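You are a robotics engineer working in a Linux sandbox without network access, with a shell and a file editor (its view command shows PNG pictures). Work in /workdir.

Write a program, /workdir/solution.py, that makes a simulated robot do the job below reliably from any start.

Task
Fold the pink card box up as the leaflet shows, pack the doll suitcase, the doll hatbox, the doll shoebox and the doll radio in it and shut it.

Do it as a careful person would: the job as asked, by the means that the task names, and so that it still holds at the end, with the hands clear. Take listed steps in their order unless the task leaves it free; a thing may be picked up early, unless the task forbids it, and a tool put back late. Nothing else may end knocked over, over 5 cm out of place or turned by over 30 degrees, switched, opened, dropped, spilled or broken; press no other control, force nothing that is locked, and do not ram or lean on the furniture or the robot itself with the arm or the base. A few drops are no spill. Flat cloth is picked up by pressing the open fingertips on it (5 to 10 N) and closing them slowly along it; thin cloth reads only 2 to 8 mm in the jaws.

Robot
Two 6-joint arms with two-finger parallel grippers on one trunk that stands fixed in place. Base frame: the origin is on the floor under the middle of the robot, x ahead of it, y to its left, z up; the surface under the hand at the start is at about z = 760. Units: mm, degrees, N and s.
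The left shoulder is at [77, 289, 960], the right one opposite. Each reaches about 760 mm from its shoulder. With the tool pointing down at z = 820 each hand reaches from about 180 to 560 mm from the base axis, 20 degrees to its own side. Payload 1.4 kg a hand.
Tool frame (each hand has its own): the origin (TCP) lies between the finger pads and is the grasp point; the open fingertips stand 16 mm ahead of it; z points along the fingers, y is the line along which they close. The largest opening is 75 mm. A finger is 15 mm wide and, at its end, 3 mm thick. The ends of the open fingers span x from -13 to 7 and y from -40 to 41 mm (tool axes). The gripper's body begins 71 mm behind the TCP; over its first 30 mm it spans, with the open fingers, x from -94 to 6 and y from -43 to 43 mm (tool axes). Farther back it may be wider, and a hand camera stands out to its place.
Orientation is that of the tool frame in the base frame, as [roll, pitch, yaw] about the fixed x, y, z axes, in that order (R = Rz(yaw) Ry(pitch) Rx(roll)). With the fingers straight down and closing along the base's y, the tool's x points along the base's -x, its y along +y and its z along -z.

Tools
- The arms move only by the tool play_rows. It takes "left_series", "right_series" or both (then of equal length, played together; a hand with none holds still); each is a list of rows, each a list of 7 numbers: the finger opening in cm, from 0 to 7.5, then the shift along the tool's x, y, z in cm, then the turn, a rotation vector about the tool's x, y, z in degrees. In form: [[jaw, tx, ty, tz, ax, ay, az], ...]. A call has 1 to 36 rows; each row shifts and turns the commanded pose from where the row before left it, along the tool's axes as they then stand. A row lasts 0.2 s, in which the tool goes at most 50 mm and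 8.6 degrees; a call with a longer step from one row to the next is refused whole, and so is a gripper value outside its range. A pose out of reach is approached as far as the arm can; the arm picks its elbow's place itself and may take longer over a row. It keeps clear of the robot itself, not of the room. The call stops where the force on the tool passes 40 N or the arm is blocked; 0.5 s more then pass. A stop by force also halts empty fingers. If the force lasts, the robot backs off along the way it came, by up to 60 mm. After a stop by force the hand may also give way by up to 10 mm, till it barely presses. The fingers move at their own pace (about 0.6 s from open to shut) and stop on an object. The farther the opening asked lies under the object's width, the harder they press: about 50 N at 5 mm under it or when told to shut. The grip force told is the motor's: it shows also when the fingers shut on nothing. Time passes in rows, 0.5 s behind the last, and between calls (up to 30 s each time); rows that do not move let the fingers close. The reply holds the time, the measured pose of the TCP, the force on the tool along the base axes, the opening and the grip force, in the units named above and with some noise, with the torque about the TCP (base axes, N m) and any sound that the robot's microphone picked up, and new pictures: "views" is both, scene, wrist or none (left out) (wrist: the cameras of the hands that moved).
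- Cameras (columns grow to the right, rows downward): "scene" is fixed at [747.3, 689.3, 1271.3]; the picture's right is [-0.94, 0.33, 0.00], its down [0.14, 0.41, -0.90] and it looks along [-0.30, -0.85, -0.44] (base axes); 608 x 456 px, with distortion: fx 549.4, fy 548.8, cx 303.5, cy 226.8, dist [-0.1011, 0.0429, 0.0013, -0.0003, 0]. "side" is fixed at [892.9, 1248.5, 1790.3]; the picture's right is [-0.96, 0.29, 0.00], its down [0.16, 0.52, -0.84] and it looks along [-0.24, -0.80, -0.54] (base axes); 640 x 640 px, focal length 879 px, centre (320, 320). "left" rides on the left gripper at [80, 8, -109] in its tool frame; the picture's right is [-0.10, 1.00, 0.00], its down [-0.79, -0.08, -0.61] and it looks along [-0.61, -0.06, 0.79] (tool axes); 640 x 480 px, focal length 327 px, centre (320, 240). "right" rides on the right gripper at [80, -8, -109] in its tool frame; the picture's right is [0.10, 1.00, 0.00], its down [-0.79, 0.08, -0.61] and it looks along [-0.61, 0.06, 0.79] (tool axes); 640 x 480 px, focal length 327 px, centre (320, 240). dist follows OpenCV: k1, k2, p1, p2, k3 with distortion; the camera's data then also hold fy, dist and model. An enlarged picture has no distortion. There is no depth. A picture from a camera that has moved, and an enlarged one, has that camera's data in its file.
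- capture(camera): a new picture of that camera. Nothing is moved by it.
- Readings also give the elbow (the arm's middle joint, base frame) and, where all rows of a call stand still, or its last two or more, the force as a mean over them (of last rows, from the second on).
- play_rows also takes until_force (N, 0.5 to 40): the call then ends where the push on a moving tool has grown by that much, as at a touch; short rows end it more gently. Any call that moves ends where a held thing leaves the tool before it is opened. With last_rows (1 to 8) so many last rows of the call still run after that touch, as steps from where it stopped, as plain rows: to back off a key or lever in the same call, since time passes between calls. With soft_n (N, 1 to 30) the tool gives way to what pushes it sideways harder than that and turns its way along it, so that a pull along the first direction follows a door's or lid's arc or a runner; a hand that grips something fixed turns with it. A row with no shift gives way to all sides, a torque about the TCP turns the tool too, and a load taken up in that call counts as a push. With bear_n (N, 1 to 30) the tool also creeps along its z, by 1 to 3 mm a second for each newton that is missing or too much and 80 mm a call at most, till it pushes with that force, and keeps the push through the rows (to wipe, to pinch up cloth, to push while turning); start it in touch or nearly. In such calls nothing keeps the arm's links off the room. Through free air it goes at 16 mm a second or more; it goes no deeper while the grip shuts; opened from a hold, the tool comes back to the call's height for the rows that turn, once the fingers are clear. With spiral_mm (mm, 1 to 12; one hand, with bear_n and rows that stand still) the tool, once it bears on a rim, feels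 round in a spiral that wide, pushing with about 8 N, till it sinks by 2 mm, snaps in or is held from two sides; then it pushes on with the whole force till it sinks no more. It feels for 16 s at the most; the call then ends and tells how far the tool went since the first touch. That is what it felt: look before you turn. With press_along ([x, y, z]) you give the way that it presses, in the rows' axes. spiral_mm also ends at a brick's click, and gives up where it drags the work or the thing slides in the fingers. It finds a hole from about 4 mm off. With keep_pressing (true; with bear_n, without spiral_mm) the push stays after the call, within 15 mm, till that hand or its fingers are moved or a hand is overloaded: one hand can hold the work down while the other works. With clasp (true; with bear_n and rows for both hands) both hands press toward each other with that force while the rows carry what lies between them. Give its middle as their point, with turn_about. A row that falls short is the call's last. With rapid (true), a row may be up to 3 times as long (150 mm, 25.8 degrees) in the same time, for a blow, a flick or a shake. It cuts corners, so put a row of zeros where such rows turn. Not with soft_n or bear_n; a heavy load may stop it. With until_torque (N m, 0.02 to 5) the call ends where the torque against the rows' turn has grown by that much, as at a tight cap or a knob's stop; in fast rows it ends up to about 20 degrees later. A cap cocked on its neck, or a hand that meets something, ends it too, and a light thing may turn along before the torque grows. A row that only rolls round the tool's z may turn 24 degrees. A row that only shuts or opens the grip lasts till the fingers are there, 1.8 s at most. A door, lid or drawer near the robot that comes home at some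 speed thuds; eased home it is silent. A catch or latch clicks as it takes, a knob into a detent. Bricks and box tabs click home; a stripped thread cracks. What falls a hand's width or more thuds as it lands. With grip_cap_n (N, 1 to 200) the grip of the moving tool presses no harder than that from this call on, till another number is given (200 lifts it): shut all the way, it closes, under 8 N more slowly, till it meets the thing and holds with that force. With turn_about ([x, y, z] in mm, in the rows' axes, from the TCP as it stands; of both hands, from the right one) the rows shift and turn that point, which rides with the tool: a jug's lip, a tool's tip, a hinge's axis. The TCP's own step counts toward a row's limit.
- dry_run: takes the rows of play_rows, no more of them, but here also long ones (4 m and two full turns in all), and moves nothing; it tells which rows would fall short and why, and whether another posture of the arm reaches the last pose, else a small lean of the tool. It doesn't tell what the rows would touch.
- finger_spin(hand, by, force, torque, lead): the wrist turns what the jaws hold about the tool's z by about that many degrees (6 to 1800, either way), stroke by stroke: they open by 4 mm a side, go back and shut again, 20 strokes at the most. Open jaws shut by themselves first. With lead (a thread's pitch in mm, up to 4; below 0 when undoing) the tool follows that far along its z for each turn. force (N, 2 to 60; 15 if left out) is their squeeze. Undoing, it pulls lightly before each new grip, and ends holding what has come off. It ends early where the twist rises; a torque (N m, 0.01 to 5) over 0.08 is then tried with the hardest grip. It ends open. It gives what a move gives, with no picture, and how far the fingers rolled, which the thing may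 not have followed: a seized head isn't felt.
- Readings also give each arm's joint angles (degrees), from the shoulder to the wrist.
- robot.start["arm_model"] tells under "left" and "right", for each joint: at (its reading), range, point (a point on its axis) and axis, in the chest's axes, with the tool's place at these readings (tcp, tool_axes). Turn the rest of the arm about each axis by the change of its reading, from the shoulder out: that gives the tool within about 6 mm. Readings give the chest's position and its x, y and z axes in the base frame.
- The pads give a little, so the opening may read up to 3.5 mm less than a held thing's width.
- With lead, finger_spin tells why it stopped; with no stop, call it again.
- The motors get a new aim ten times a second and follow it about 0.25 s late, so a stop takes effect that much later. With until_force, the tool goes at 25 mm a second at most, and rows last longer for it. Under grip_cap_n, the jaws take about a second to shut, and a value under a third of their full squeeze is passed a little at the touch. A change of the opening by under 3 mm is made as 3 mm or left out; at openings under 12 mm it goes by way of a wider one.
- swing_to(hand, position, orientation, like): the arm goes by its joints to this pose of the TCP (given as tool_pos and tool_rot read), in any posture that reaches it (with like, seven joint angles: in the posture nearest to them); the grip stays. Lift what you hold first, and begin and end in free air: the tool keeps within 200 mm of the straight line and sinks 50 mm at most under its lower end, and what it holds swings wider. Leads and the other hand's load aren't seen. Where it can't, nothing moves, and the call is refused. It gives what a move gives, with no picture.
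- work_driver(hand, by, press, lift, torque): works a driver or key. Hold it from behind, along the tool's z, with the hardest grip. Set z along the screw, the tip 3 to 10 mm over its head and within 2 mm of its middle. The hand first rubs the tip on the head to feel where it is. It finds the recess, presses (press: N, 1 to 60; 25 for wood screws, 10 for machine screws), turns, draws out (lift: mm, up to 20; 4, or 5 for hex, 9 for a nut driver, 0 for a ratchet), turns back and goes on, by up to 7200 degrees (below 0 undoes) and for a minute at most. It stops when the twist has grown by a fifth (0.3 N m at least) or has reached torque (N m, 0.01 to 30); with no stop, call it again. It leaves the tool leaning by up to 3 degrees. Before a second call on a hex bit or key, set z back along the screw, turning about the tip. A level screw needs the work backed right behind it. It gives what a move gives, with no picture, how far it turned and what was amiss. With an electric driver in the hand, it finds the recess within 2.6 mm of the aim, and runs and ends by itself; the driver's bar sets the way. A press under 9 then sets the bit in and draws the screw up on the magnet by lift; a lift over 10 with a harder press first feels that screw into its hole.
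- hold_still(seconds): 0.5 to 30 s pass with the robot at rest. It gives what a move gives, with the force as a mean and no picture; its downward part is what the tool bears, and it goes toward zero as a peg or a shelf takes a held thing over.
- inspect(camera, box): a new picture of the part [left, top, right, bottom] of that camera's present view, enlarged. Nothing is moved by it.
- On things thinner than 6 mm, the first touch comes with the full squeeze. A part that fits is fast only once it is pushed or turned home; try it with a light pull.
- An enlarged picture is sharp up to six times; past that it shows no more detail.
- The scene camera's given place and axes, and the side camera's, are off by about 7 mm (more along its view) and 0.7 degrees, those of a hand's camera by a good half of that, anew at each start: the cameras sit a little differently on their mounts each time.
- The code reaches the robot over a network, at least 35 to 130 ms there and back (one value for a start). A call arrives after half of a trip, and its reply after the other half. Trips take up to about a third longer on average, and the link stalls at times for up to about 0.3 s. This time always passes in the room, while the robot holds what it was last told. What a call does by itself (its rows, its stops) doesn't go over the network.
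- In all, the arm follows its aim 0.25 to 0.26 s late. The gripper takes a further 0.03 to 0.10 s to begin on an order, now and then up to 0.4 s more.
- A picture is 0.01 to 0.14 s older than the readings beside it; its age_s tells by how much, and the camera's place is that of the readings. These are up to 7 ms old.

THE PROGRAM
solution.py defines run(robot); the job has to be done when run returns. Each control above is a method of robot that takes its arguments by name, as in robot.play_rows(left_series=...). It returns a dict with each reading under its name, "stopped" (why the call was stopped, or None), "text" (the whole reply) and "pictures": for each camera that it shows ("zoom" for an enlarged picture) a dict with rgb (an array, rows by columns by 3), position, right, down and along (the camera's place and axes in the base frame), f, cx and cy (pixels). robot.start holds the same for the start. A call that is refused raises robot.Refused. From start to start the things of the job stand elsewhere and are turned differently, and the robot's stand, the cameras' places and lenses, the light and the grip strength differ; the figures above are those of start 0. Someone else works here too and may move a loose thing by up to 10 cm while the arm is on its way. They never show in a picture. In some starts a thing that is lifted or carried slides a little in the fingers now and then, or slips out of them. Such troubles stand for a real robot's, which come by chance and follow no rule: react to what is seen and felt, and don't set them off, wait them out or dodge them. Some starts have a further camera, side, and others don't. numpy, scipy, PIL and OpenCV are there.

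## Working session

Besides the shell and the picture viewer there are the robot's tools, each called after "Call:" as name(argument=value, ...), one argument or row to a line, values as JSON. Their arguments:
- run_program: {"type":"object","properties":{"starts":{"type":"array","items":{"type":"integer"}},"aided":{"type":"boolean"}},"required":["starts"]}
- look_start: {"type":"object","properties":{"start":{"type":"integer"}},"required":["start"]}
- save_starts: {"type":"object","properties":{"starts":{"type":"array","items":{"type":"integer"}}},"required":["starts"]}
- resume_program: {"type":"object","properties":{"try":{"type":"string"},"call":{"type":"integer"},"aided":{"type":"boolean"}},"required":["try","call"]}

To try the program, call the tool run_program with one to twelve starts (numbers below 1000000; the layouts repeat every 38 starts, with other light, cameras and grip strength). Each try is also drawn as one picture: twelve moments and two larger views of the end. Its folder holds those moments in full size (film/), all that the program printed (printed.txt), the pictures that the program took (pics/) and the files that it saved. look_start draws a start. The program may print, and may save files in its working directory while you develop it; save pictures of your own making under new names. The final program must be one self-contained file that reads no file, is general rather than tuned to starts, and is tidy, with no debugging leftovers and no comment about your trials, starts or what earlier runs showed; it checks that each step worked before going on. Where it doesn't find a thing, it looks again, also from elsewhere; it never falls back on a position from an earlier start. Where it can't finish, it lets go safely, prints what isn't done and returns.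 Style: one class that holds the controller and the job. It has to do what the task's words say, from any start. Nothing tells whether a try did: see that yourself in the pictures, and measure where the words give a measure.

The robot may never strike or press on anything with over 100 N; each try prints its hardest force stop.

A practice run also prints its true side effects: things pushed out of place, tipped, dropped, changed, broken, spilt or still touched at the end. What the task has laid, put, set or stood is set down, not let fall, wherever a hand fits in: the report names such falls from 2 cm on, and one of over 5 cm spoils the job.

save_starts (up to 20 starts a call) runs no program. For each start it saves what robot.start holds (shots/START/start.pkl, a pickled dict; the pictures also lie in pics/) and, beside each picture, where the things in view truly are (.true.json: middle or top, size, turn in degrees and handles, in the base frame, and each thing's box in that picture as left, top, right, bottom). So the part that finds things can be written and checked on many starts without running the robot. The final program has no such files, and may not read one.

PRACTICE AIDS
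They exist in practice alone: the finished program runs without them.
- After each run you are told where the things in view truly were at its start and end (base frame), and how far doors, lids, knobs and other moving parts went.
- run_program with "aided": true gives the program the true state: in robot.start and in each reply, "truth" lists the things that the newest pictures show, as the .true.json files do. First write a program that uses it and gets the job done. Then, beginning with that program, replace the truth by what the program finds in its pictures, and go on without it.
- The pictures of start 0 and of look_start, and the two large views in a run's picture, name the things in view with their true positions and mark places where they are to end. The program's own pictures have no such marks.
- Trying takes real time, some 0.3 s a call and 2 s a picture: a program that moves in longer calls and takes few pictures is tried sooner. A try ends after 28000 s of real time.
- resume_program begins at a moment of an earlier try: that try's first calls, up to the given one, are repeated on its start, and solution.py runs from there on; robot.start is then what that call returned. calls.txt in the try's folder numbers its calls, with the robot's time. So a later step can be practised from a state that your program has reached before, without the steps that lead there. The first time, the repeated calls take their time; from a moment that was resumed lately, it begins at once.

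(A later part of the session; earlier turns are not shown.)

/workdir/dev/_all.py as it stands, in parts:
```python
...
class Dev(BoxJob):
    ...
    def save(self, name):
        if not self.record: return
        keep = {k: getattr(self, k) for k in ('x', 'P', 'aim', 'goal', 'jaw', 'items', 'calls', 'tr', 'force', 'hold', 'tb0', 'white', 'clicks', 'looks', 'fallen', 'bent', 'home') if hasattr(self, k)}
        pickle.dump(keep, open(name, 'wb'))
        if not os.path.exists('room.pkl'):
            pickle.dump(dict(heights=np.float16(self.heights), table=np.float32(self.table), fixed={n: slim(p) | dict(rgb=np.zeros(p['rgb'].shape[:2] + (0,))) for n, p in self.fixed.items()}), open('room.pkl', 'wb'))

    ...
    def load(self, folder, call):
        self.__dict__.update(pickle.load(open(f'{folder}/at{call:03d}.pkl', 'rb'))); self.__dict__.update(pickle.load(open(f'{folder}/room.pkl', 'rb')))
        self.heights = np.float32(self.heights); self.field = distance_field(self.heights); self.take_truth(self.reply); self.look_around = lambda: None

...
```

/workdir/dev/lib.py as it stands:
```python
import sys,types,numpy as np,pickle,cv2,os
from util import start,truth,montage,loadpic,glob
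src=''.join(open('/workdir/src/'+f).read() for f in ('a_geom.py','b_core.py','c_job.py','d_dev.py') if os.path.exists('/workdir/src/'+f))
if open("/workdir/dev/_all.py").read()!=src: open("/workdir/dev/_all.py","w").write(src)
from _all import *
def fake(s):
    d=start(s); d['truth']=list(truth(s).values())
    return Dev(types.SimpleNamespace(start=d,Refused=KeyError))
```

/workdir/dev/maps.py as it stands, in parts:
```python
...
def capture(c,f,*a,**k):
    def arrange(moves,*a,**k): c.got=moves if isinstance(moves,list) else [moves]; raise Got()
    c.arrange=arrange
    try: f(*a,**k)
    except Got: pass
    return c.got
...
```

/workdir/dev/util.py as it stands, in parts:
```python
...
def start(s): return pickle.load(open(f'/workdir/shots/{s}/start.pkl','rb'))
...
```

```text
truly, at the end (base frame, mm): pink card box middle [339.0, -83.0, 761.0], turned -154.0 degrees; doll suitcase middle [376.0, -53.0, 772.0], turned -48.0 degrees; pink card box inside top [340.0, -85.0, 763.0], turned -154.0 degrees; doll hatbox middle [311.0, -131.0, 772.0], turned -66.0 degrees; doll shoebox middle [292.0, -82.0, 772.0], turned -146.0 degrees; doll radio middle [358.0, -101.0, 771.0], turned -43.0 degrees; red dress doll right leg middle [310.0, -510.0, 858.0], turned to 66.0 degrees (shut 0.0, open 90.0); red dress doll left leg middle [314.0, -509.0, 837.0], turned to 25.0 degrees (shut 0.0, open 90.0); red dress doll middle [320.0, -544.0, 858.0], turned -141.0 degrees; toy swing middle [318.0, -530.0, 865.0], turned -125.0 degrees; red dress doll head middle [323.0, -564.0, 870.0], turned to 0.3 degrees (shut 0.0, open 50.0); swing seat middle [315.0, -519.0, 829.0], turned to 5.1 degrees (shut 0.0, open 45.0); pink card box right back ear middle [307.0, -175.0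, 785.0], turned to 89.7 degrees (shut 90.0, open 0.0); pink card box right lid wing middle [260.0, -127.0, 790.0], turned to 96.5 degrees (shut 90.0, open 0.0); pink card box back wall middle [371.0, -148.0, 786.0], turned to 87.5 degrees (shut 90.0, open 0.0); pink card box right side middle [253.0, -125.0, 786.0], turned to 91.6 degrees (shut 90.0, open 0.0)
truly, parts that move: pink card box front wall turns from 90 (shut) to 0 (open) degrees: -0 at the start, -0 to 90.8 on the way, 89.5 at the end; pink card box wall top turns from 90 (shut) to 0 (open) degrees: -0 at the start, -0 to 97.4 on the way, 79.2 at the end; pink card box inner wall turns from 90 (shut) to 0 (open) degrees: 0 at the start, 0 to 109.4 on the way, 99.8 at the end; pink card box right front ear turns from 90 (shut) to 0 (open) degrees: -0 at the start, -78.9 to 172 on the way, 89.6 at the end; pink card box right side turns from 90 (shut) to 0 (open) degrees: 0 at the start, 0 to 161.8 on the way, 91.6 at the end; pink card box left front ear turns from 90 (shut) to 0 (open) degrees: -0 at the start, -78.9 to 172 on the way, 89.6 at the end; pink card box left side turns from 90 (shut) to 0 (open) degrees: 0 at the start, 0 to 161.2 on the way, 91.3 at the end; pink card box back wall turns from 90 (shut) to 0 (open) degrees: -0 at the start, -2.5 to 90.6 on the way, 87.5 at the end
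the fingers missed the shoebox
the box is folded, packed and shut

start 409: the program ran to its end; ended at 1609 s after 1327 calls; force stops 0; side effects: none; picture: runs/091_start409/film.png
truly, at the start (base frame, mm): pink card box middle [470.0, -185.0, 761.0], turned -109.0 degrees; doll suitcase middle [383.0, 170.0, 773.0], turned -60.0 degrees; pink card box inside top [472.0, -185.0, 763.0], turned -109.0 degrees; doll hatbox middle [427.0, 89.0, 773.0], turned -64.0 degrees; doll shoebox middle [461.0, 207.0, 773.0], turned -71.0 degrees; doll radio middle [501.0, 124.0, 772.0], turned -58.0 degrees; pink card box inner wall middle [328.0, -135.0, 761.0], turned to 0.0 degrees (shut 90.0, open 0.0); pink card box wall top middle [354.0, -144.0, 761.0], turned to -0.0 degrees (shut 90.0, open 0.0); pink card box front wall middle [380.0, -153.0, 761.0], turned to -0.0 degrees (shut 90.0, open 0.0); pink card box left front ear middle [418.0, -39.0, 761.0], turned to -0.0 degrees (shut 90.0, open 0.0); pink card box right front ear middle [338.0, -266.0, 761.0], turned to -0.0 degrees (shut 90.0, open 0.0); pink card box left side middle [510.0, -71.0, 761.0], turned to 0.0 degrees (shut 90.0, open 0.0); pink card box right side middle [430.0, -299.0, 761.0], turned to 0.0 degrees (shut 90.0, open 0.0); small white tray middle [444.0, 148.0, 765.0], turned -64.0 degrees; pink card box back wall middle [561.0, -216.0, 761.0], turned to -0.0 degrees (shut 90.0, open 0.0); crayon middle [600.0, 476.0, 764.0], turned 2.0 degrees
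truly, at the end (base frame, mm): pink card box middle [433.0, -113.0, 761.0], turned -161.0 degrees; doll suitcase middle [462.0, -93.0, 772.0], turned -11.0 degrees; pink card box inside top [433.0, -115.0, 763.0], turned -161.0 degrees; doll hatbox middle [381.0, -111.0, 772.0], turned 4.0 degrees; doll shoebox middle [383.0, -114.0, 791.0], turned -147.0 degrees; doll radio middle [410.0, -146.0, 771.0], turned -148.0 degrees; pink card box right back ear middle [390.0, -200.0, 785.0], turned to 89.6 degrees (shut 90.0, open 0.0); pink card box right lid wing middle [349.0, -147.0, 789.0], turned to 95.7 degrees (shut 90.0, open 0.0); pink card box right side middle [342.0, -144.0, 786.0], turned to 91.2 degrees (shut 90.0, open 0.0); pink card box back wall middle [456.0, -182.0, 786.0], turned to 87.5 degrees (shut 90.0, open 0.0); pink card box lid middle [435.0, -120.0, 807.0], turned to 94.2 degrees (shut 90.0, open 0.0); small white tray middle [444.0, 148.0, 765.0], turned -64.0 degrees; pink card box right front ear middle [347.0, -70.0, 785.0], turned to 89.6 degrees (shut 90.0, open 0.0)
truly, parts that move: pink card box inner wall turns from 90 (shut) to 0 (open) degrees: 0 at the start, 0 to 110 on the way, 98.6 at the end; pink card box wall top turns from 90 (shut) to 0 (open) degrees: -0 at the start, -0 to 98.3 on the way, 80.4 at the end; pink card box front wall turns from 90 (shut) to 0 (open) degrees: -0 at the start, -0 to 91.2 on the way, 89.5 at the end; pink card box left front ear turns from 90 (shut) to 0 (open) degrees: -0 at the start, -78.9 to 172 on the way, 89.6 at the end; pink card box right front ear turns from 90 (shut) to 0 (open) degrees: -0 at the start, -78.9 to 172 on the way, 89.6 at the end; pink card box left side turns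 from 90 (shut) to 0 (open) degrees: 0 at the start, 0 to 161.7 on the way, 91.3 at the end; pink card box right side turns from 90 (shut) to 0 (open) degrees: 0 at the start, 0 to 161.7 on the way, 91.2 at the end; pink card box back wall turns from 90 (shut) to 0 (open) degrees: -0 at the start, -1.8 to 90.6 on the way, 87.5 at the end
the left arm would fall short: row 10 (row 10: the arm would meet the other arm; short by 6.0 mm and 0.0 degrees; no clear posture reaches the last pose from here; it does with the tool turned by [-12.0, -8.0, -1.0] degrees about the base axes)
the box is folded, packed and shut

start 410: the program ran to its end; ended at 1702 s after 1297 calls; force stops 0; side effects: none; picture: runs/091_start410/film.png
truly, at the start (base frame, mm): pink card box middle [444.0, -160.0, 761.0], turned -127.0 degrees; doll suitcase middle [667.0, 185.0, 773.0], turned -129.0 degrees; pink card box inside top [446.0, -161.0, 763.0], turned -127.0 degrees; doll hatbox middle [607.0, 116.0, 773.0], turned -133.0 degrees; doll shoebox middle [730.0, 126.0, 773.0], turned -140.0 degrees; doll radio middle [666.0, 59.0, 772.0], turned -127.0 degrees; pink card box right front ear middle [294.0, -198.0, 761.0], turned to -0.0 degrees (shut 90.0, open 0.0); pink card box wall top middle [346.0, -87.0, 761.0], turned to -0.0 degrees (shut 90.0, open 0.0); pink card box inner wall middle [324.0, -70.0, 761.0], turned to 0.0 degrees (shut 90.0, open 0.0); pink card box front wall middle [368.0, -103.0, 761.0], turned to -0.0 degrees (shut 90.0, open 0.0); pink card box right side middle [372.0, -257.0, 761.0], turned to 0.0 degrees (shut 90.0, open 0.0); pink card box left front ear middle [438.0, -5.0, 761.0], turned to -0.0 degrees (shut 90.0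, open 0.0); pink card box right back ear middle [448.0, -314.0, 761.0], turned to 0.0 degrees (shut 90.0, open 0.0); pink card box left side middle [517.0, -64.0, 761.0], turned to 0.0 degrees (shut 90.0, open 0.0); pink card box back wall middle [521.0, -218.0, 761.0], turned to -0.0 degrees (shut 90.0, open 0.0); pink card box left back ear middle [593.0, -121.0, 761.0], turned to 0.0 degrees (shut 90.0, open 0.0)
truly, at the end (base frame, mm): pink card box middle [335.0, -140.0, 761.0], turned -59.0 degrees; doll suitcase middle [363.0, -168.0, 772.0], turned -169.0 degrees; pink card box inside top [337.0, -139.0, 763.0], turned -59.0 degrees; doll hatbox middle [293.0, -96.0, 772.0], turned 160.0 degrees; doll shoebox middle [307.0, -132.0, 772.0], turned -164.0 degrees; doll radio middle [353.0, -98.0, 771.0], turned -65.0 degrees; red dress doll right leg middle [381.0, -510.0, 858.0], turned to 66.0 degrees (shut 0.0, open 90.0); red dress doll right arm middle [388.0, -539.0, 876.0], turned to 45.5 degrees (shut 0.0, open 170.0); red dress doll left leg middle [384.0, -509.0, 837.0], turned to 25.0 degrees (shut 0.0, open 90.0); red dress doll middle [391.0, -544.0, 858.0], turned -141.0 degrees; toy swing middle [389.0, -530.0, 865.0], turned -125.0 degrees; pink card box wall top middle [276.0, -176.0, 810.0], turned to 79.5 degrees (shut 90.0, open 0.0); red dress doll head middle [394.0, -564.0, 870.0], turned to 0.3 degrees (shut 0.0, open 50.0); pink card box right front ear middle [311.0, -233.0, 785.0], turned to 89.6 degrees (shut 90.0, open 0.0); red dress doll left arm middle [375.0, -550.0, 849.0], turned to 44.2 degrees (shut 0.0, open 170.0); swing seat middle [386.0, -519.0, 829.0], turned to 5.1 degrees (shut 0.0, open 45.0)
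truly, parts that move: pink card box right front ear turns from 90 (shut) to 0 (open) degrees: -0 at the start, -78.9 to 172 on the way, 89.6 at the end; pink card box wall top turns from 90 (shut) to 0 (open) degrees: -0 at the start, -0 to 97.4 on the way, 79.5 at the end; pink card box inner wall turns from 90 (shut) to 0 (open) degrees: 0 at the start, 0 to 112.4 on the way, 99.5 at the end; pink card box front wall turns from 90 (shut) to 0 (open) degrees: -0 at the start, -0 to 90.8 on the way, 89.5 at the end; pink card box right side turns from 90 (shut) to 0 (open) degrees: 0 at the start, 0 to 161.8 on the way, 90.2 at the end; pink card box left front ear turns from 90 (shut) to 0 (open) degrees: -0 at the start, -78.9 to 172 on the way, 89.6 at the end; pink card box right back ear turns from 90 (shut) to 0 (open) degrees: 0 at the start, -78.9 to 172 on the way, 91.9 at the end; pink card box left side turns from 90 (shut) to 0 (open) degrees: 0 at the start, 0 to 161.5 on the way, 90.9 at the end
the left arm would fall short: row 3, 4, 5 (row 3: the arm would meet the other arm; short by 3.0 mm and 3.0 degrees; another posture of the arm reaches the last pose)
the box isn't as it was
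the right arm was stopped: stopped in row 12 (right hand): the held thing left the tool; the commanded pose is now the measured one
the box is folded, packed and shut
```

```bash
cd /workdir; ls runs/091_start402 runs/091_start402/film; ls runs/091_start402/pics | tail -45 | tr '\n' ' '; tail -75 runs/091_start402/calls.txt | cut -c1-150
```

```text
runs/091_start402:
calls.txt
film
film.png
pics
printed.txt
solution.py

runs/091_start402/film:
00_0s.png
01_39s.png
02_106s.png
03_163s.png
04_222s.png
05_353s.png
06_490s.png
07_761s.png
08_904s.png
09_1055s.png
10_1266s.png
11_1341s.png
919_left.png 920_right.json 920_right.png 926_right.json 926_right.png 929_right.json 929_right.png 932_right.json 932_right.png 935_right.json 935_right.png 938_right.json 938_right.png 941_right.json 941_right.png 944_right.json 944_right.png 947_right.json 947_right.png 958_zoom.json 958_zoom.png 959_zoom.json 959_zoom.png 960_left.json 960_left.png 961_right.json 961_right.png 966_zoom.json 966_zoom.png 967_zoom.json 967_zoom.png 968_left.json 968_left.png 969_right.json 969_right.png 984_zoom.json 984_zoom.png 985_zoom.json 985_zoom.png 986_right.json 986_right.png 993_left.json 993_left.png 996_left.json 996_left.png 990 1240.5 s play_rows
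991 1240.5 s capture
992 1240.6 s dry_run
993 1243.0 s play_rows
994 1243.0 s capture
995 1243.1 s dry_run
996 1247.3 s play_rows
997 1247.5 s dry_run
998 1252.7 s play_rows
999 1252.7 s capture
1000 1252.8 s dry_run
1001 1255.4 s play_rows
1002 1255.5 s capture
1003 1255.5 s dry_run
1004 1258.1 s play_rows
1005 1258.2 s capture
1006 1258.3 s dry_run
1007 1260.6 s play_rows
1008 1260.7 s capture
1009 1260.8 s dry_run
1010 1265.8 s play_rows
1011 1265.8 s capture
1012 1265.9 s capture
1013 1266.3 s dry_run
1014 1267.7 s play_rows
1015 1267.9 s dry_run
1016 1271.6 s play_rows
1017 1271.7 s capture
1018 1271.8 s dry_run
1019 1275.6 s play_rows
1020 1275.6 s capture
1021 1275.9 s dry_run
1022 1281.3 s play_rows
1023 1281.3 s capture
1024 1281.6 s dry_run
1025 1287.9 s play_rows
1026 1288.1 s capture
1027 1288.2 s dry_run
1028 1290.3 s play_rows
1029 1290.4 s capture
1030 1290.5 s dry_run
1031 1298.3 s play_rows
1032 1298.4 s dry_run
1033 1299.5 s play_rows
1034 1299.6 s dry_run
1035 1305.3 s play_rows
1036 1305.4 s capture
1037 1305.5 s dry_run
1038 1311.4 s play_rows
1039 1311.6 s dry_run
1040 1319.2 s play_rows
1041 1319.2 s capture
1042 1319.3 s dry_run
1043 1322.3 s play_rows
1044 1322.3 s capture
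1045 1322.4 s dry_run
1046 1325.4 s play_rows
1047 1325.5 s capture
1048 1325.6 s dry_run
1049 1327.7 s play_rows
1050 1327.8 s capture
1051 1327.9 s dry_run
1052 1330.8 s play_rows
1053 1330.9 s capture
1054 1331.0 s dry_run
1055 1333.2 s play_rows
1056 1333.3 s capture
1057 1333.4 s dry_run
1058 1337.5 s play_rows
1059 1337.6 s capture
1060 1337.7 s capture
1061 1338.5 s dry_run
1062 1339.8 s play_rows
1063 1339.9 s dry_run
1064 1341.3 s play_rows
```

View /workdir/runs/091_start402/film.png

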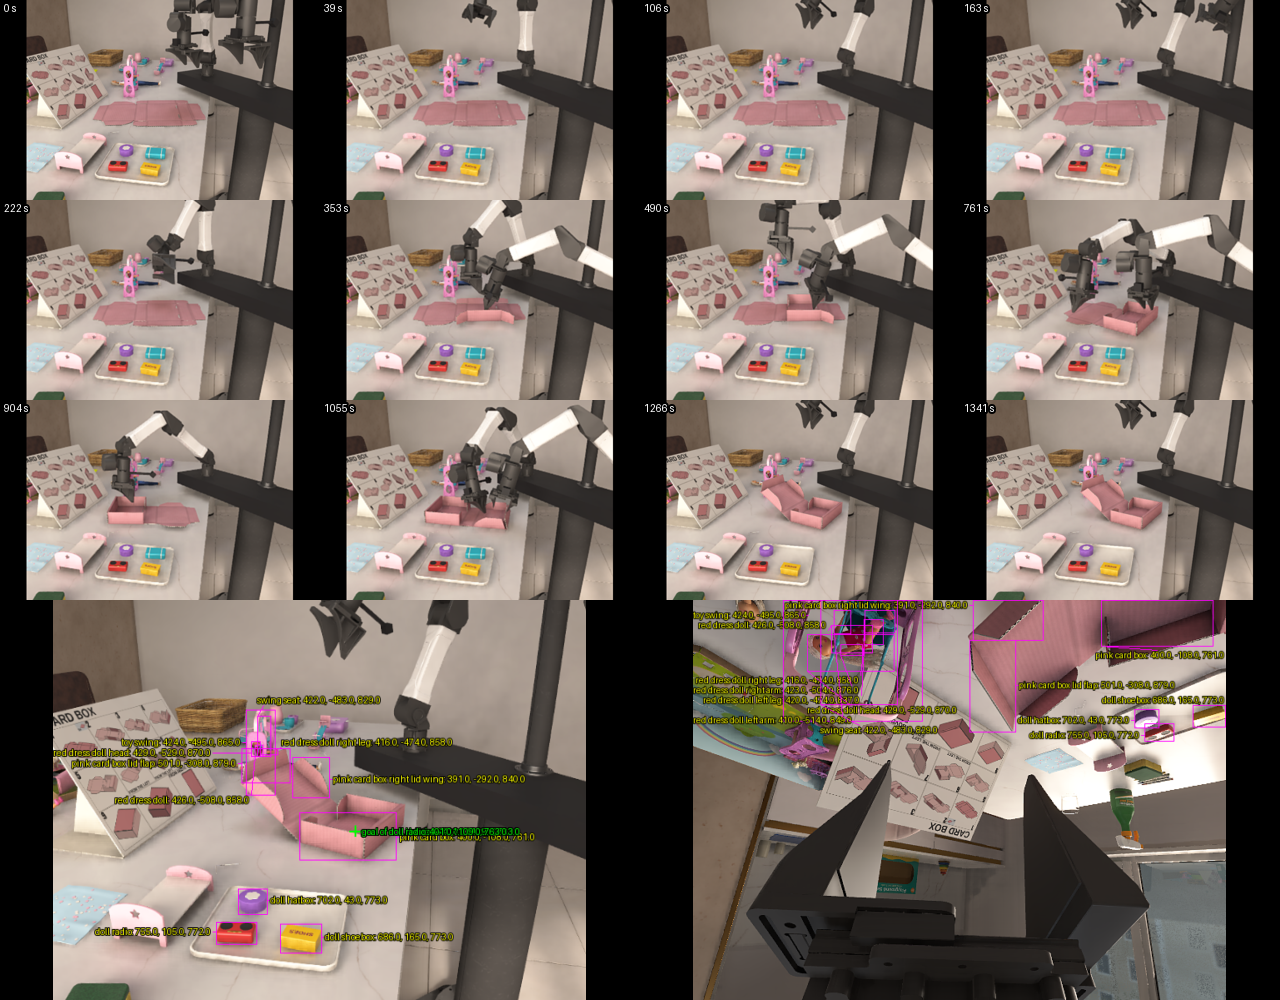

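```bash
cd /workdir/runs/091_start402; ls pics/*.png | sed 's/pics.//; s/.png//' | sort -n | awk -F_ '$1>940' | tr '\n' ' '; echo; awk '$1>=940 && $1<=992' calls.txt | grep -v dry_run | cut -c1-150 | tr '\n' ';'; ls pics | wc -l
```

```text
941_right 944_right 947_right 958_zoom 959_zoom 960_left 961_right 966_zoom 967_zoom 968_left 969_right 984_zoom 985_zoom 986_right 993_left 996_left 1019_right 1022_right 1027_left 1030_left 1033_scene 1034_side 1039_right 1042_right 1045_right 1048_right 1053_left 1056_left 1059_left 1062_left 1065_scene 1066_side 1071_right 1074_right 1077_right 1080_right 1083_right 1090_right 1095_left 1098_left 1101_left 1104_left 1107_left 1111_left 1114_scene 1115_side 
940 1166.9 s capture;942 1168.0 s play_rows;943 1168.0 s capture;945 1169.2 s play_rows;947 1172.8 s play_rows;949 1173.8 s play_rows;951 1174.6 s play_rows;953 1177.1 s play_rows;954 1179.8 s play_rows;956 1182.8 s play_rows;958 1187.5 s play_rows;960 1190.0 s play_rows;962 1192.3 s play_rows;964 1198.5 s play_rows;965 1198.6 s capture;967 1202.0 s play_rows;968 1202.1 s capture;970 1209.8 s play_rows;972 1215.7 s play_rows;973 1215.8 s capture;975 1218.8 s play_rows;976 1218.8 s capture;978 1225.9 s play_rows;979 1226.0 s capture;980 1226.0 s capture;982 1227.6 s play_rows;984 1235.0 s play_rows;985 1235.0 s capture;987 1237.5 s play_rows;988 1237.6 s capture;990 1240.5 s play_rows;991 1240.5 s capture;628
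```

```bash
cd /workdir/runs/091_start402; python - <<'EOF'
from PIL import Image
import json
n=['993_left','996_left','1019_right','1027_left','1033_scene','1034_side']
W=Image.new('RGB',(1440,720))
for k,a in enumerate(n):
    im=Image.open(f'pics/{a}.png').convert('RGB').resize((480,360)); W.paste(im,(480*(k%3),360*(k//3)))
    j=json.load(open(f'pics/{a}.json')); print(a,{x:j[x] for x in j if x in('position','along')})
W.save('/workdir/m1.png')
EOF
head -5 calls.txt; cat printed.txt
```

```text
993_left {'position': [510.5, 191.9, 903.1], 'along': [0.7484, -0.5877, -0.3072]}
996_left {'position': [510.1, 194.7, 900.7], 'along': [0.7326, -0.6039, -0.314]}
1019_right {'position': [256.8, -310.1, 1225.9], 'along': [0.5555, 0.3015, -0.775]}
1027_left {'position': [260.8, 185.7, 1251.5], 'along': [0.3882, -0.4003, -0.8301]}
1033_scene {'position': [967.9, 658.1, 1179.1], 'along': [-0.496, -0.799, -0.3401]}
1034_side {'position': [913.5, 666.2, 1847.8], 'along': [-0.2591, -0.5903, -0.7644]}
1 1.0 s dry_run
2 3.4 s play_rows
3 3.4 s dry_run
4 5.8 s play_rows
5 5.9 s dry_run
the suitcase isn't to be seen
not done: suitcase, hatbox, shoebox, radio, lid
```

View /workdir/m1.png

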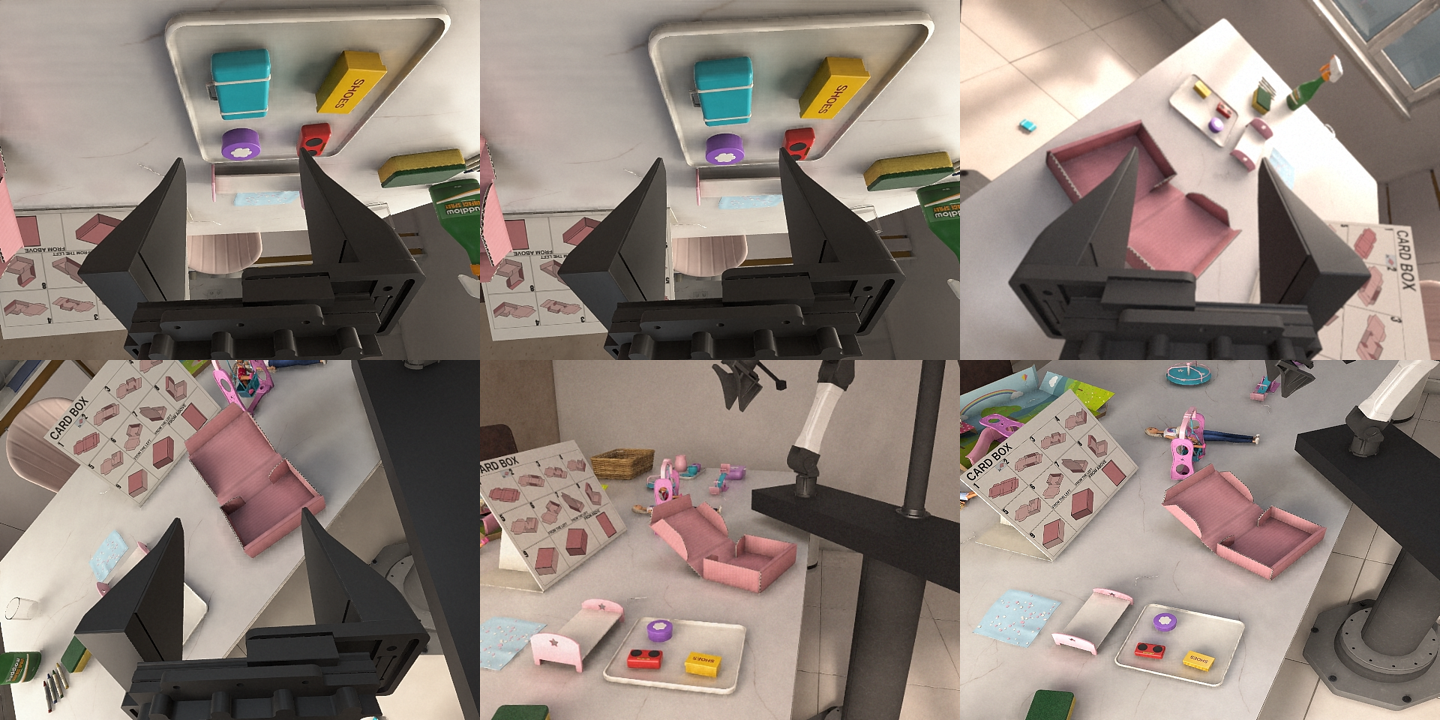

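```bash
cd /workdir; cp solution.py dev/final_091.py; cat > solution.py <<'EOF'
from PIL import Image
def run(robot):
    print(robot.start['text'][:1500])
    print([t for t in robot.start.get('truth', []) if 'suitcase' in t['name']])
    for cam in ('left', 'side', 'scene'):
        r = robot.capture(camera=cam)
        Image.fromarray(r['pictures'][cam]['rgb']).save(f'p_{cam}.png')
        print(cam, [t for t in r.get('truth', []) if 'suitcase' in t['name']])
EOF
```

```text
(no output)
```

Call:
resume_program(
  try="091_start402",
  call=958,
  aided=true,
)

```text
start 402: the program ran to its end; ended at 1188 s after 3 calls; force stops 0; side effects: doll suitcase is still touched; doll suitcase does not stay where it was left; picture: runs/092_start402/film.png
truly, at the start (base frame, mm): pink card box middle [421.0, -183.0, 761.0], turned -120.0 degrees; doll suitcase middle [630.0, 100.0, 773.0], turned -37.0 degrees; pink card box inside top [422.0, -184.0, 763.0], turned -120.0 degrees; doll hatbox middle [702.0, 43.0, 773.0], turned -41.0 degrees; doll shoebox middle [686.0, 165.0, 773.0], turned -48.0 degrees; doll radio middle [755.0, 105.0, 772.0], turned -35.0 degrees; pink card box wall top middle [314.0, -121.0, 761.0], turned to -0.0 degrees (shut 90.0, open 0.0); pink card box front wall middle [338.0, -135.0, 761.0], turned to -0.0 degrees (shut 90.0, open 0.0); pink card box inner wall middle [291.0, -108.0, 761.0], turned to 0.0 degrees (shut 90.0, open 0.0); pink card box right front ear middle [276.0, -239.0, 761.0], turned to -0.0 degrees (shut 90.0, open 0.0); pink card box right side middle [361.0, -287.0, 761.0], turned to 0.0 degrees (shut 90.0, open 0.0); pink card box left front ear middle [397.0, -30.0, 761.0],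 turned to -0.0 degrees (shut 90.0, open 0.0); pink card box left side middle [481.0, -78.0, 761.0], turned to 0.0 degrees (shut 90.0, open 0.0); pink card box back wall middle [504.0, -231.0, 761.0], turned to -0.0 degrees (shut 90.0, open 0.0); pink card box right back ear middle [443.0, -335.0, 761.0], turned to 0.0 degrees (shut 90.0, open 0.0); pink card box left back ear middle [564.0, -126.0, 761.0], turned to 0.0 degrees (shut 90.0, open 0.0)
truly, at the end (base frame, mm): pink card box middle [400.0, -108.0, 761.0], turned -153.0 degrees; doll suitcase middle [289.0, 337.0, 1111.0], turned 9.0 degrees; pink card box inside top [401.0, -109.0, 763.0], turned -153.0 degrees; doll hatbox middle [702.0, 43.0, 773.0], turned -41.0 degrees; doll shoebox middle [686.0, 165.0, 773.0], turned -48.0 degrees; doll radio middle [755.0, 105.0, 772.0], turned -35.0 degrees; pink card box right lid wing middle [391.0, -292.0, 840.0], turned to 95.0 degrees (shut 90.0, open 0.0); red dress doll right leg middle [416.0, -474.0, 858.0], turned to 66.0 degrees (shut 0.0, open 90.0); pink card box lid flap middle [501.0, -308.0, 879.0], turned to 56.9 degrees (shut 90.0, open 0.0); red dress doll right arm middle [423.0, -504.0, 876.0], turned to 45.5 degrees (shut 0.0, open 170.0); red dress doll left leg middle [420.0, -474.0, 837.0], turned to 25.0 degrees (shut 0.0, open 90.0); red dress doll middle [426.0, -508.0, 858.0], turned -141.0 degrees; toy swing middle [424.0, -495.0, 865.0], turned -125.0 degrees; red dress doll head middle [429.0, -529.0, 870.0], turned to 0.3 degrees (shut 0.0, open 50.0); red dress doll left arm middle [410.0, -514.0, 849.0], turned to 44.2 degrees (shut 0.0, open 170.0); swing seat middle [422.0, -483.0, 829.0], turned to 5.1 degrees (shut 0.0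, open 45.0)
truly, parts that move: pink card box wall top turns from 90 (shut) to 0 (open) degrees: -0 at the start, -0 to 98.1 on the way, 79.9 at the end; pink card box front wall turns from 90 (shut) to 0 (open) degrees: -0 at the start, -0 to 91 on the way, 89.5 at the end; pink card box inner wall turns from 90 (shut) to 0 (open) degrees: 0 at the start, 0 to 108.9 on the way, 99.1 at the end; pink card box right front ear turns from 90 (shut) to 0 (open) degrees: -0 at the start, -78.9 to 172 on the way, 89.6 at the end; pink card box right side turns from 90 (shut) to 0 (open) degrees: 0 at the start, 0 to 161.7 on the way, 91.6 at the end; pink card box left front ear turns from 90 (shut) to 0 (open) degrees: -0 at the start, -78.9 to 172 on the way, 89.6 at the end; pink card box left side turns from 90 (shut) to 0 (open) degrees: 0 at the start, 0 to 161.5 on the way, 91.6 at the end; pink card box back wall turns from 90 (shut) to 0 (open) degrees: -0 at the start, -1.1 to 89 on the way, 32.7 at the end
t: 1187.5
left_tool_pos: [287.9, 338.8, 1126.7]
left_tool_rot: [179.6, 35.0, -169.9]
left_contact_force: [0.8, -0.8, 0.9]
left_ft_torque: [0.04, -0.06, 0.06]
left_grip_width: 47.0
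left_finger_force: 10.8
left_joint angles: [-9.1, -21.8, 0.0, 90.9, 76.0, 90.9, 0.8]
left_elbow: [-16.9, 288.0, 1205.0]
right_tool_pos: [288.1, -339.3, 1122.6]
right_tool_rot: [-180.0, 34.9, 169.7]
right_contact_force: [0.6, 0.4, 0.8]
right_ft_torque: [-0.02, -0.04, 0.0]
right_grip_width: 74.8
right_finger_force: 0.1
right_joint angles: [-9.6, -22.2, 0.0, 92.2, 75.1, 90.3, 0.5]
right_elbow: [-19.0, -287.2, 1204.1]
left joints allow a turn about the tool's z of: [130.0, -130.0]
chest position: [-0.1, -0.0, 959.8]
chest axes: [[1.0, 0.0, 0.0], [0.0, 1.0, 0.0], [0.0, 0.0, 1.0]]
[{'name': 'doll suitcase', 'centre': [289.0, 337.0, 1111.0], 'size': [60.0, 48.0, 18.0], 'yaw': 9.0, 'tilt': 1, 'foot_top_z': [1102.0, 1120.0]}]
left [{'name': 'doll suitcase', 'centre': [289.0, 337.0, 1111.0], 'size': [60.0, 48.0, 18.0], 'yaw': 9.0, 'tilt': 1, 'foot_top_z': [1102.0, 1120.0]}]
side [{'name': 'doll suitcase', 'centre': [289.0, 337.0, 1111.0], 'size': [60.0, 48.0, 18.0], 'yaw': 9.0, 'tilt': 1, 'foot_top_z': [1102.0, 1120.0]}]
scene [{'name': 'doll suitcase', 'centre': [289.0, 337.0, 1111.0], 'size': [60.0, 48.0, 18.0], 'yaw': 9.0, 'tilt': 1, 'foot_top_z': [1102.0, 1120.0]}]
```

```bash
cd /workdir; cp dev/final_091.py solution.py; python - <<'EOF'
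from PIL import Image, ImageDraw
import glob
W=Image.new('RGB',(1600,900))
for k,s in enumerate(range(400,411)):
    f=sorted(glob.glob(f'runs/091_start{s}/film/*.png'))[-1]
    im=Image.open(f).convert('RGB').resize((400,300)); ImageDraw.Draw(im).text((5,5),str(s),fill=(255,255,0)); W.paste(im,(400*(k%4),300*(k//4)))
W.paste(Image.open('runs/092_start402/p_left.png').convert('RGB').resize((400,300)),(1200,600))
W.save('m1.png')
EOF
cat dev/off.py; cat dev/t3.py; sed -n 120,160p src/d_dev.py
```

```text
"""offline dry run: ideal robot, no physics"""
from lib import *
import _all,sys,time,inspect,traceback
class Ideal:
    Refused=KeyError
    def __init__(s,st):
        s.start=st; s.q={h:np.array(st[h+'_joint angles'])[[0,1,3,4,5,6]] for h in SIDE}; s.w={h:75. for h in SIDE}; s.n=0; s.t=0; s.held={h:0 for h in SIDE}
    def dry_run(s,**k): return {"text":"every row is in reach"}
    def play_rows(s,left_series=None,right_series=None,**k):
        r={'stopped':None,'text':''}; s.n+=1; s.t+=.6+.2*len(left_series or right_series)
        for h,rows in (('left',left_series),('right',right_series)):
            for row in rows or []:
                if row[0]*10>s.held[h]: s.held[h]=0
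                s.w[h]=max(row[0]*10,s.held[h])
            s.q[h]=s.c.pending.get(h,s.c.goal[h])
            r[h+'_joint angles']=np.insert(s.q[h],2,0); r[h+'_grip_width']=s.w[h]; r[h+'_contact_force']=[0,0,0]
        return r
class Off(BoxJob):
    verbose=True
    def __init__(c,s):
        d=start(s); r=Ideal(d); super().__init__(r); r.c=c; c.s=s; c.log=[]
        t=truth(s)['pink card box']; c.x[BOX]=[*t['centre'][:2],t['yaw']]
        h,c.table,c.items=pickle.load(open(f'/workdir/dev/real/{s}.pkl' if os.path.exists(f'/workdir/dev/real/{s}.pkl') else f'/workdir/dev/maps/{s}.pkl','rb')); c.field=distance_field(h); c.h=c.heights=h; c.home=np.mean([p[:2] for p in c.items.values()],0)
        c.t0=time.time()
    def say(c,*a):
        c.log.append(' '.join(map(str,a)))
        if c.verbose: print(*a,flush=True)
    def trace(c,*a):
        if a[0]=='STEP': c.step=a[1]
    def look_around(c):
        for h in SIDE: c.goal[h]=PARK; c.aim[h]=forward(h,PARK); c.robot.q[h]=PARK
        c.reply=c.robot.play_rows(left_series=[[7.5,0,0,0,0,0,0]])
    def look(c,**e):
        c.x[CREASES]=c.angles(**e); c.robot.t+=1
        if e: c.say(f'  {c.step}', 'ok', c.last, f't={c.robot.t:.0f} real {time.time()-c.t0:.0f}')
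        if 'inner' in e: c.clicks=2
        if c.clicks>1: c.x[CREASES]=c.angles(**SEATED)
    def update(c,*a): return 1,[]
    def snapshots(c): return []
    def haul(c,hand,move,steps,tilt):
        c.follow(hand,move.places[1:],move.axes[1:],step=8); return len(move.places)-4
    def lid_seen(c): return 84 if inspect.stack()[1].function=='shut_lid' else 64
    def choose(c,moves):
        r=super().choose(moves); c.last=r[0]; return r
    def spot(c,*a,**k): return True
    pending={}
    def play(c,hand,goals,*a):
        c.pending={hand:np.reshape(goals,(-1,6))[-1]}; super().play(hand,goals,*a); c.pending={}
    def clamp(c,hand,jaw,force=200):
        f=inspect.stack()[1].frame.f_locals
        if jaw==0 and hasattr(f.get('move'),'width'): c.robot.held[hand]=f['move'].width
        return super().clamp(hand,jaw,force)
    def rake(c,moves):
        m=moves[0]; p=c.items[m.item].copy(); super().rake(moves); c.items[m.item]=p+np.r_[m.way,0]; c.say('  rake ok',m.item,c.last)
    def carry(c,moves):
        super().carry(moves); c.say('  carried',moves[0].item,c.last, f't={c.robot.t:.0f} real {time.time()-c.t0:.0f}')
    def slide(c,poses,tilt):
        c.say("  slide from",c.x[BOX],"to",poses[-1],"tilt",tilt,'in',len(poses),f'real {time.time()-c.t0:.0f}'); super().slide(poses,tilt)
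    def advance(c,groups):
        try: super().advance(groups)
        except Trouble as e: c.say('  TROUBLE',[s.name for s in groups[0]],e); c.nt=getattr(c,'nt',0)+1
        if getattr(c,'nt',0)>2: raise GivenUp('too many troubles')
def setang(c,**k): c.x[CREASES]=c.angles(**k)
def why(c):
    """print why variants fail"""
    def options(hand, move, count):
        r=BoxJob.options(c,hand,move,count)
        q,room=c.joints(hand,move.places,move.axes); ok=np.nonzero(room.min(1)>5)[0][:60]
        print('  opt',hand,len(r[0]),'reach',(room.min(1)>5).sum(),'/',len(room), 'best',r[2][:1])
        if len(r[0])<12 and len(ok):
            for k,(jaw,shape) in enumerate(zip(move.jaws,move.shapes)):
                g=c.gaps(hand,q[ok,k],jaw,shape,skip=('arm',*move.skip))
                bad={n:(round(float(v.max()),1),round(float((v>(-3 if n in move.touch else 1.5)).mean()),2)) for n,v in g.items() if (v>(-3 if n in move.touch else 1.5)).mean()<.5}
                if bad: print('     key',k,bad)
        elif len(ok)==0: print('     room per key',room.max(0).round(0))
        return r
    c.options=options
def draw(c,extra=()):
    im=cv2.applyColorMap(np.uint8(np.clip(c.h/330,0,1)*255),cv2.COLORMAP_TURBO)[...,::-1].copy(); im[c.table>0]=90; im[:36,73:247]//=2
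    im=cv2.resize(im,None,fx=3,fy=3,interpolation=cv2.INTER_NEAREST)
    px=lambda p:np.int32(((p[...,:2]-CORNER[:2])/CELL*3+1)[...,::-1])
    for pose,col in [(c.x[BOX],(255,150,170)),*[(e,(0,255,0)) for e in extra]]:
        fr=c.shape()
        for k,n in enumerate(NAMES):
            o=PANELS[n][3]@fr[0][k][:,:2].T+fr[1][k]; cv2.polylines(im,[px(in_room(np.array([pose]),o)[0])],True,col,1)
    for n,p in c.items.items(): cv2.polylines(im,[px(item_points(n,p))],True,(255,255,0),1)
    for h in SIDE: cv2.circle(im,px(arm_foot(h)).tolist(),5,(255,0,0),-1)
    im=im[570:0:-1,780:90:-1].copy(); cv2.putText(im,str(c.s),(2,22),0,.8,(255,255,255)); return im
def real(run,s,call):
    '''an ideal robot in the state that a real run had'''
    f=glob.glob(f'/workdir/runs/{run}*_start{s}')[0]; c=Off(s%38)
    c.__dict__.update(pickle.load(open(f'{f}/at{call:03d}.pkl','rb'))); c.__dict__.update(pickle.load(open(f'{f}/room.pkl','rb'))); c.h=c.heights=np.float32(c.heights); c.field=distance_field(c.h)
    c.robot.q=dict(c.goal); c.robot.w=dict(c.jaw); c.look_around=lambda:None
    c.reply=c.robot.play_rows(left_series=[[c.jaw['left']/10,0,0,0,0,0,0]]); return c
def whyway(c):
    def bring(ends,margin=10):
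        try: return BoxJob.bring(c,ends,margin)
        except Trouble:
            for h,(q,j) in ends.items():
                for tag,qq,jj in (('start',c.reading(h),c.jaw[h]),('end',q,j)):
                    g=c.gaps(h,qq,max(j,c.jaw[h])); print('   way',h,tag,qq.round(),{k:round(float(v)) for k,v in g.items() if v<15})
            raise
    c.bring=bring
if __name__=='__main__':
    for s in map(int,sys.argv[1:]):
        c=Off(s); print('== layout',s,c.x[BOX],flush=True)
        try: c.work()
        except Exception: print(traceback.format_exc()[-1200:])
        pickle.dump((c.x,c.items,c.log),open(f'/tmp/off{s}.pkl','wb'))
from off import *
import resource
run,s,call=sys.argv[1],int(sys.argv[2]),int(sys.argv[3])
c=real(run,s,call); c.look(); c.work(); print('rss',resource.getrusage(0).ru_maxrss//1024)
        pickle.dump(keep, open(name, 'wb'))
        if not os.path.exists('room.pkl'):
            pickle.dump(dict(heights=np.float16(self.heights), table=np.float32(self.table), fixed={n: slim(p) | dict(rgb=np.zeros(p['rgb'].shape[:2] + (0,))) for n, p in self.fixed.items()}), open('room.pkl', 'wb'))

    def vantage(self, names, pictures):
        self.say('   vantage', names); return super().vantage(names, pictures)

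    def load(self, folder, call):
        self.__dict__.update(pickle.load(open(f'{folder}/at{call:03d}.pkl', 'rb'))); self.__dict__.update(pickle.load(open(f'{folder}/room.pkl', 'rb')))
        self.heights = np.float32(self.heights); self.field = distance_field(self.heights); self.take_truth(self.reply); self.look_around = lambda: None

    def go(self):
        try: self.work()
        except Exception: print(traceback.format_exc()[-900:])
        print(f"t={self.reply['t']:.0f} real {time.time() - T0:.0f} cpu {time.process_time():.0f}")
```

View /workdir/m1.png

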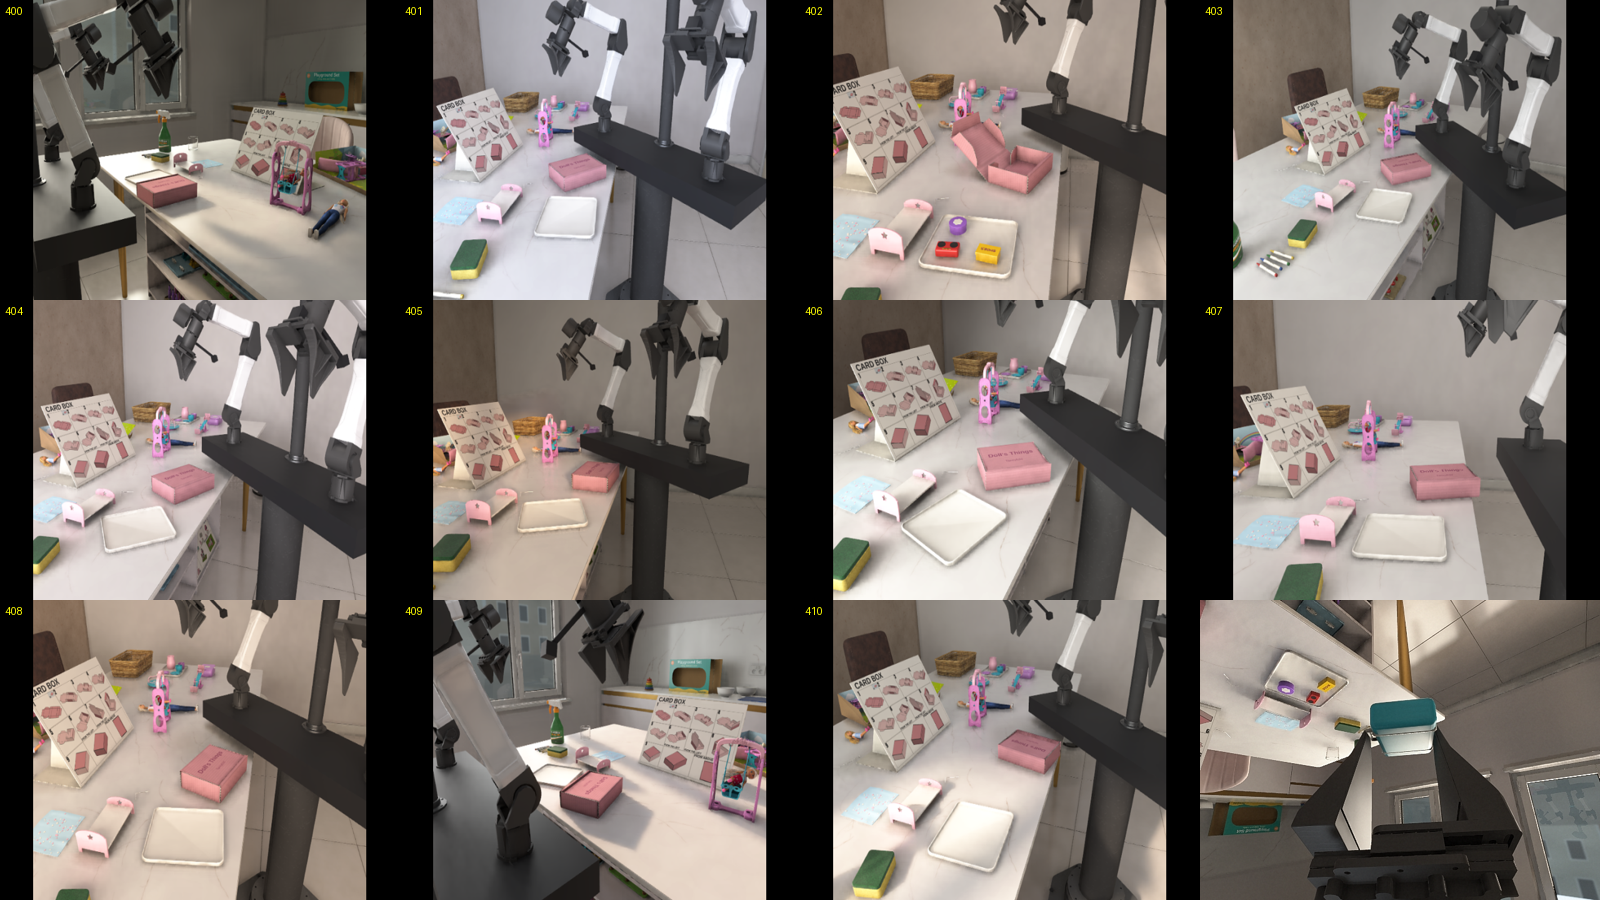

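```bash
cd /workdir; grep -n "ITEMS = " -B3 -A8 src/a_geom.py; python - <<'EOF'
from PIL import Image
W=Image.new('RGB',(1500,600))
W.paste(Image.open('runs/092_start402/p_left.png').convert('RGB').crop((220,130,440,306)).resize((750,600),Image.LANCZOS),(0,0))
W.paste(Image.open('runs/091_start402/pics/996_left.png').convert('RGB').crop((220,50,440,226)).resize((750,600),Image.LANCZOS),(750,0))
W.save('m1.png')
EOF
grep -h -B1 -A3 "STEP suitcase" runs/090_start*/log.txt | grep -c chose; for d in runs/089_start* runs/090_start*; do awk '/STEP/{n=$2} / set_down /{if(!(n in seen)){printf "%s:%s ", substr(n,1,4), $(NF-1); seen[n]=1}}' $d/log.txt; echo; done; grep -n "def item_outline" -A12 src/a_geom.py
```

```text
346-# ---------------------------------------------------------------- the things to pack
347-
348-# name: size and hue
349:ITEMS = {'suitcase': ((60, 42, 18), 180), 'hatbox': ((44, 44, 18), 275), 'shoebox': ((50, 30, 18), 48), 'radio': ((52, 30, 17), 0)}
350-STOWAGE = np.array([[-84, -54], [84, 62]])  # the part of the box's bottom that its wings and flap leave free
351-
352-
353-def item_outline(name):
354-    """Points around an item's foot and top, from the middle of its foot."""
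355-    angles = np.arange(0, 360, 15)
356-    ring = np.c_[cos(angles), sin(angles)]
357-    ring = ring if name == 'hatbox' else ring / abs(ring).max(1, keepdims=True)
14
suit:47.0 hatb:43.1 shoe:50.0 radi:51.7 
suit:47.2 hatb:42.8 shoe:49.6 radi:29.7 
suit:48.5 hatb:43.2 radi:51.6 shoe:29.8 
suit:48.6 hatb:42.8 radi:51.7 shoe:50.8 

suit:47.2 hatb:42.7 shoe:49.8 radi:29.6 

suit:47.3 hatb:42.9 shoe:49.7 radi:29.6 
suit:47.1 shoe:51.5 hatb:43.1 radi:29.8 
suit:48.8 hatb:43.2 radi:52.5 shoe:50.4 

suit:39.6 hatb:43.2 shoe:49.6 radi:51.6 
suit:47.0 hatb:42.8 shoe:29.6 radi:29.6 
suit:48.3 hatb:43.2 radi:54.3 
suit:47.3 hatb:43.0 shoe:49.4 radi:51.6 
suit:59.6 hatb:43.2 shoe:49.8 radi:29.2 
suit:47.0 hatb:43.0 shoe:29.5 radi:51.5 
suit:46.5 hatb:42.8 shoe:29.6 radi:51.9 
suit:47.0 hatb:42.9 shoe:49.6 radi:29.6 
suit:47.6 hatb:43.4 shoe:49.7 radi:29.6 
suit:47.5 hatb:43.2 shoe:29.6 radi:30.8 
suit:47.1 hatb:42.9 shoe:29.6 radi:51.7 
353:def item_outline(name):
354-    """Points around an item's foot and top, from the middle of its foot."""
355-    angles = np.arange(0, 360, 15)
356-    ring = np.c_[cos(angles), sin(angles)]
357-    ring = ring if name == 'hatbox' else ring / abs(ring).max(1, keepdims=True)
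358-    return np.array([[*point, z] for point in ring / 2 for z in (0, 1)]) * ITEMS[name][0]
359-
360-
361-def item_points(name, pose):
362-    """An item's outline in the base frame. Its pose is x, y, yaw and the height of its foot over the table."""
363-    return in_room(pose[None], item_outline(name))[0] + pose[3] * Z
364-
365-
```

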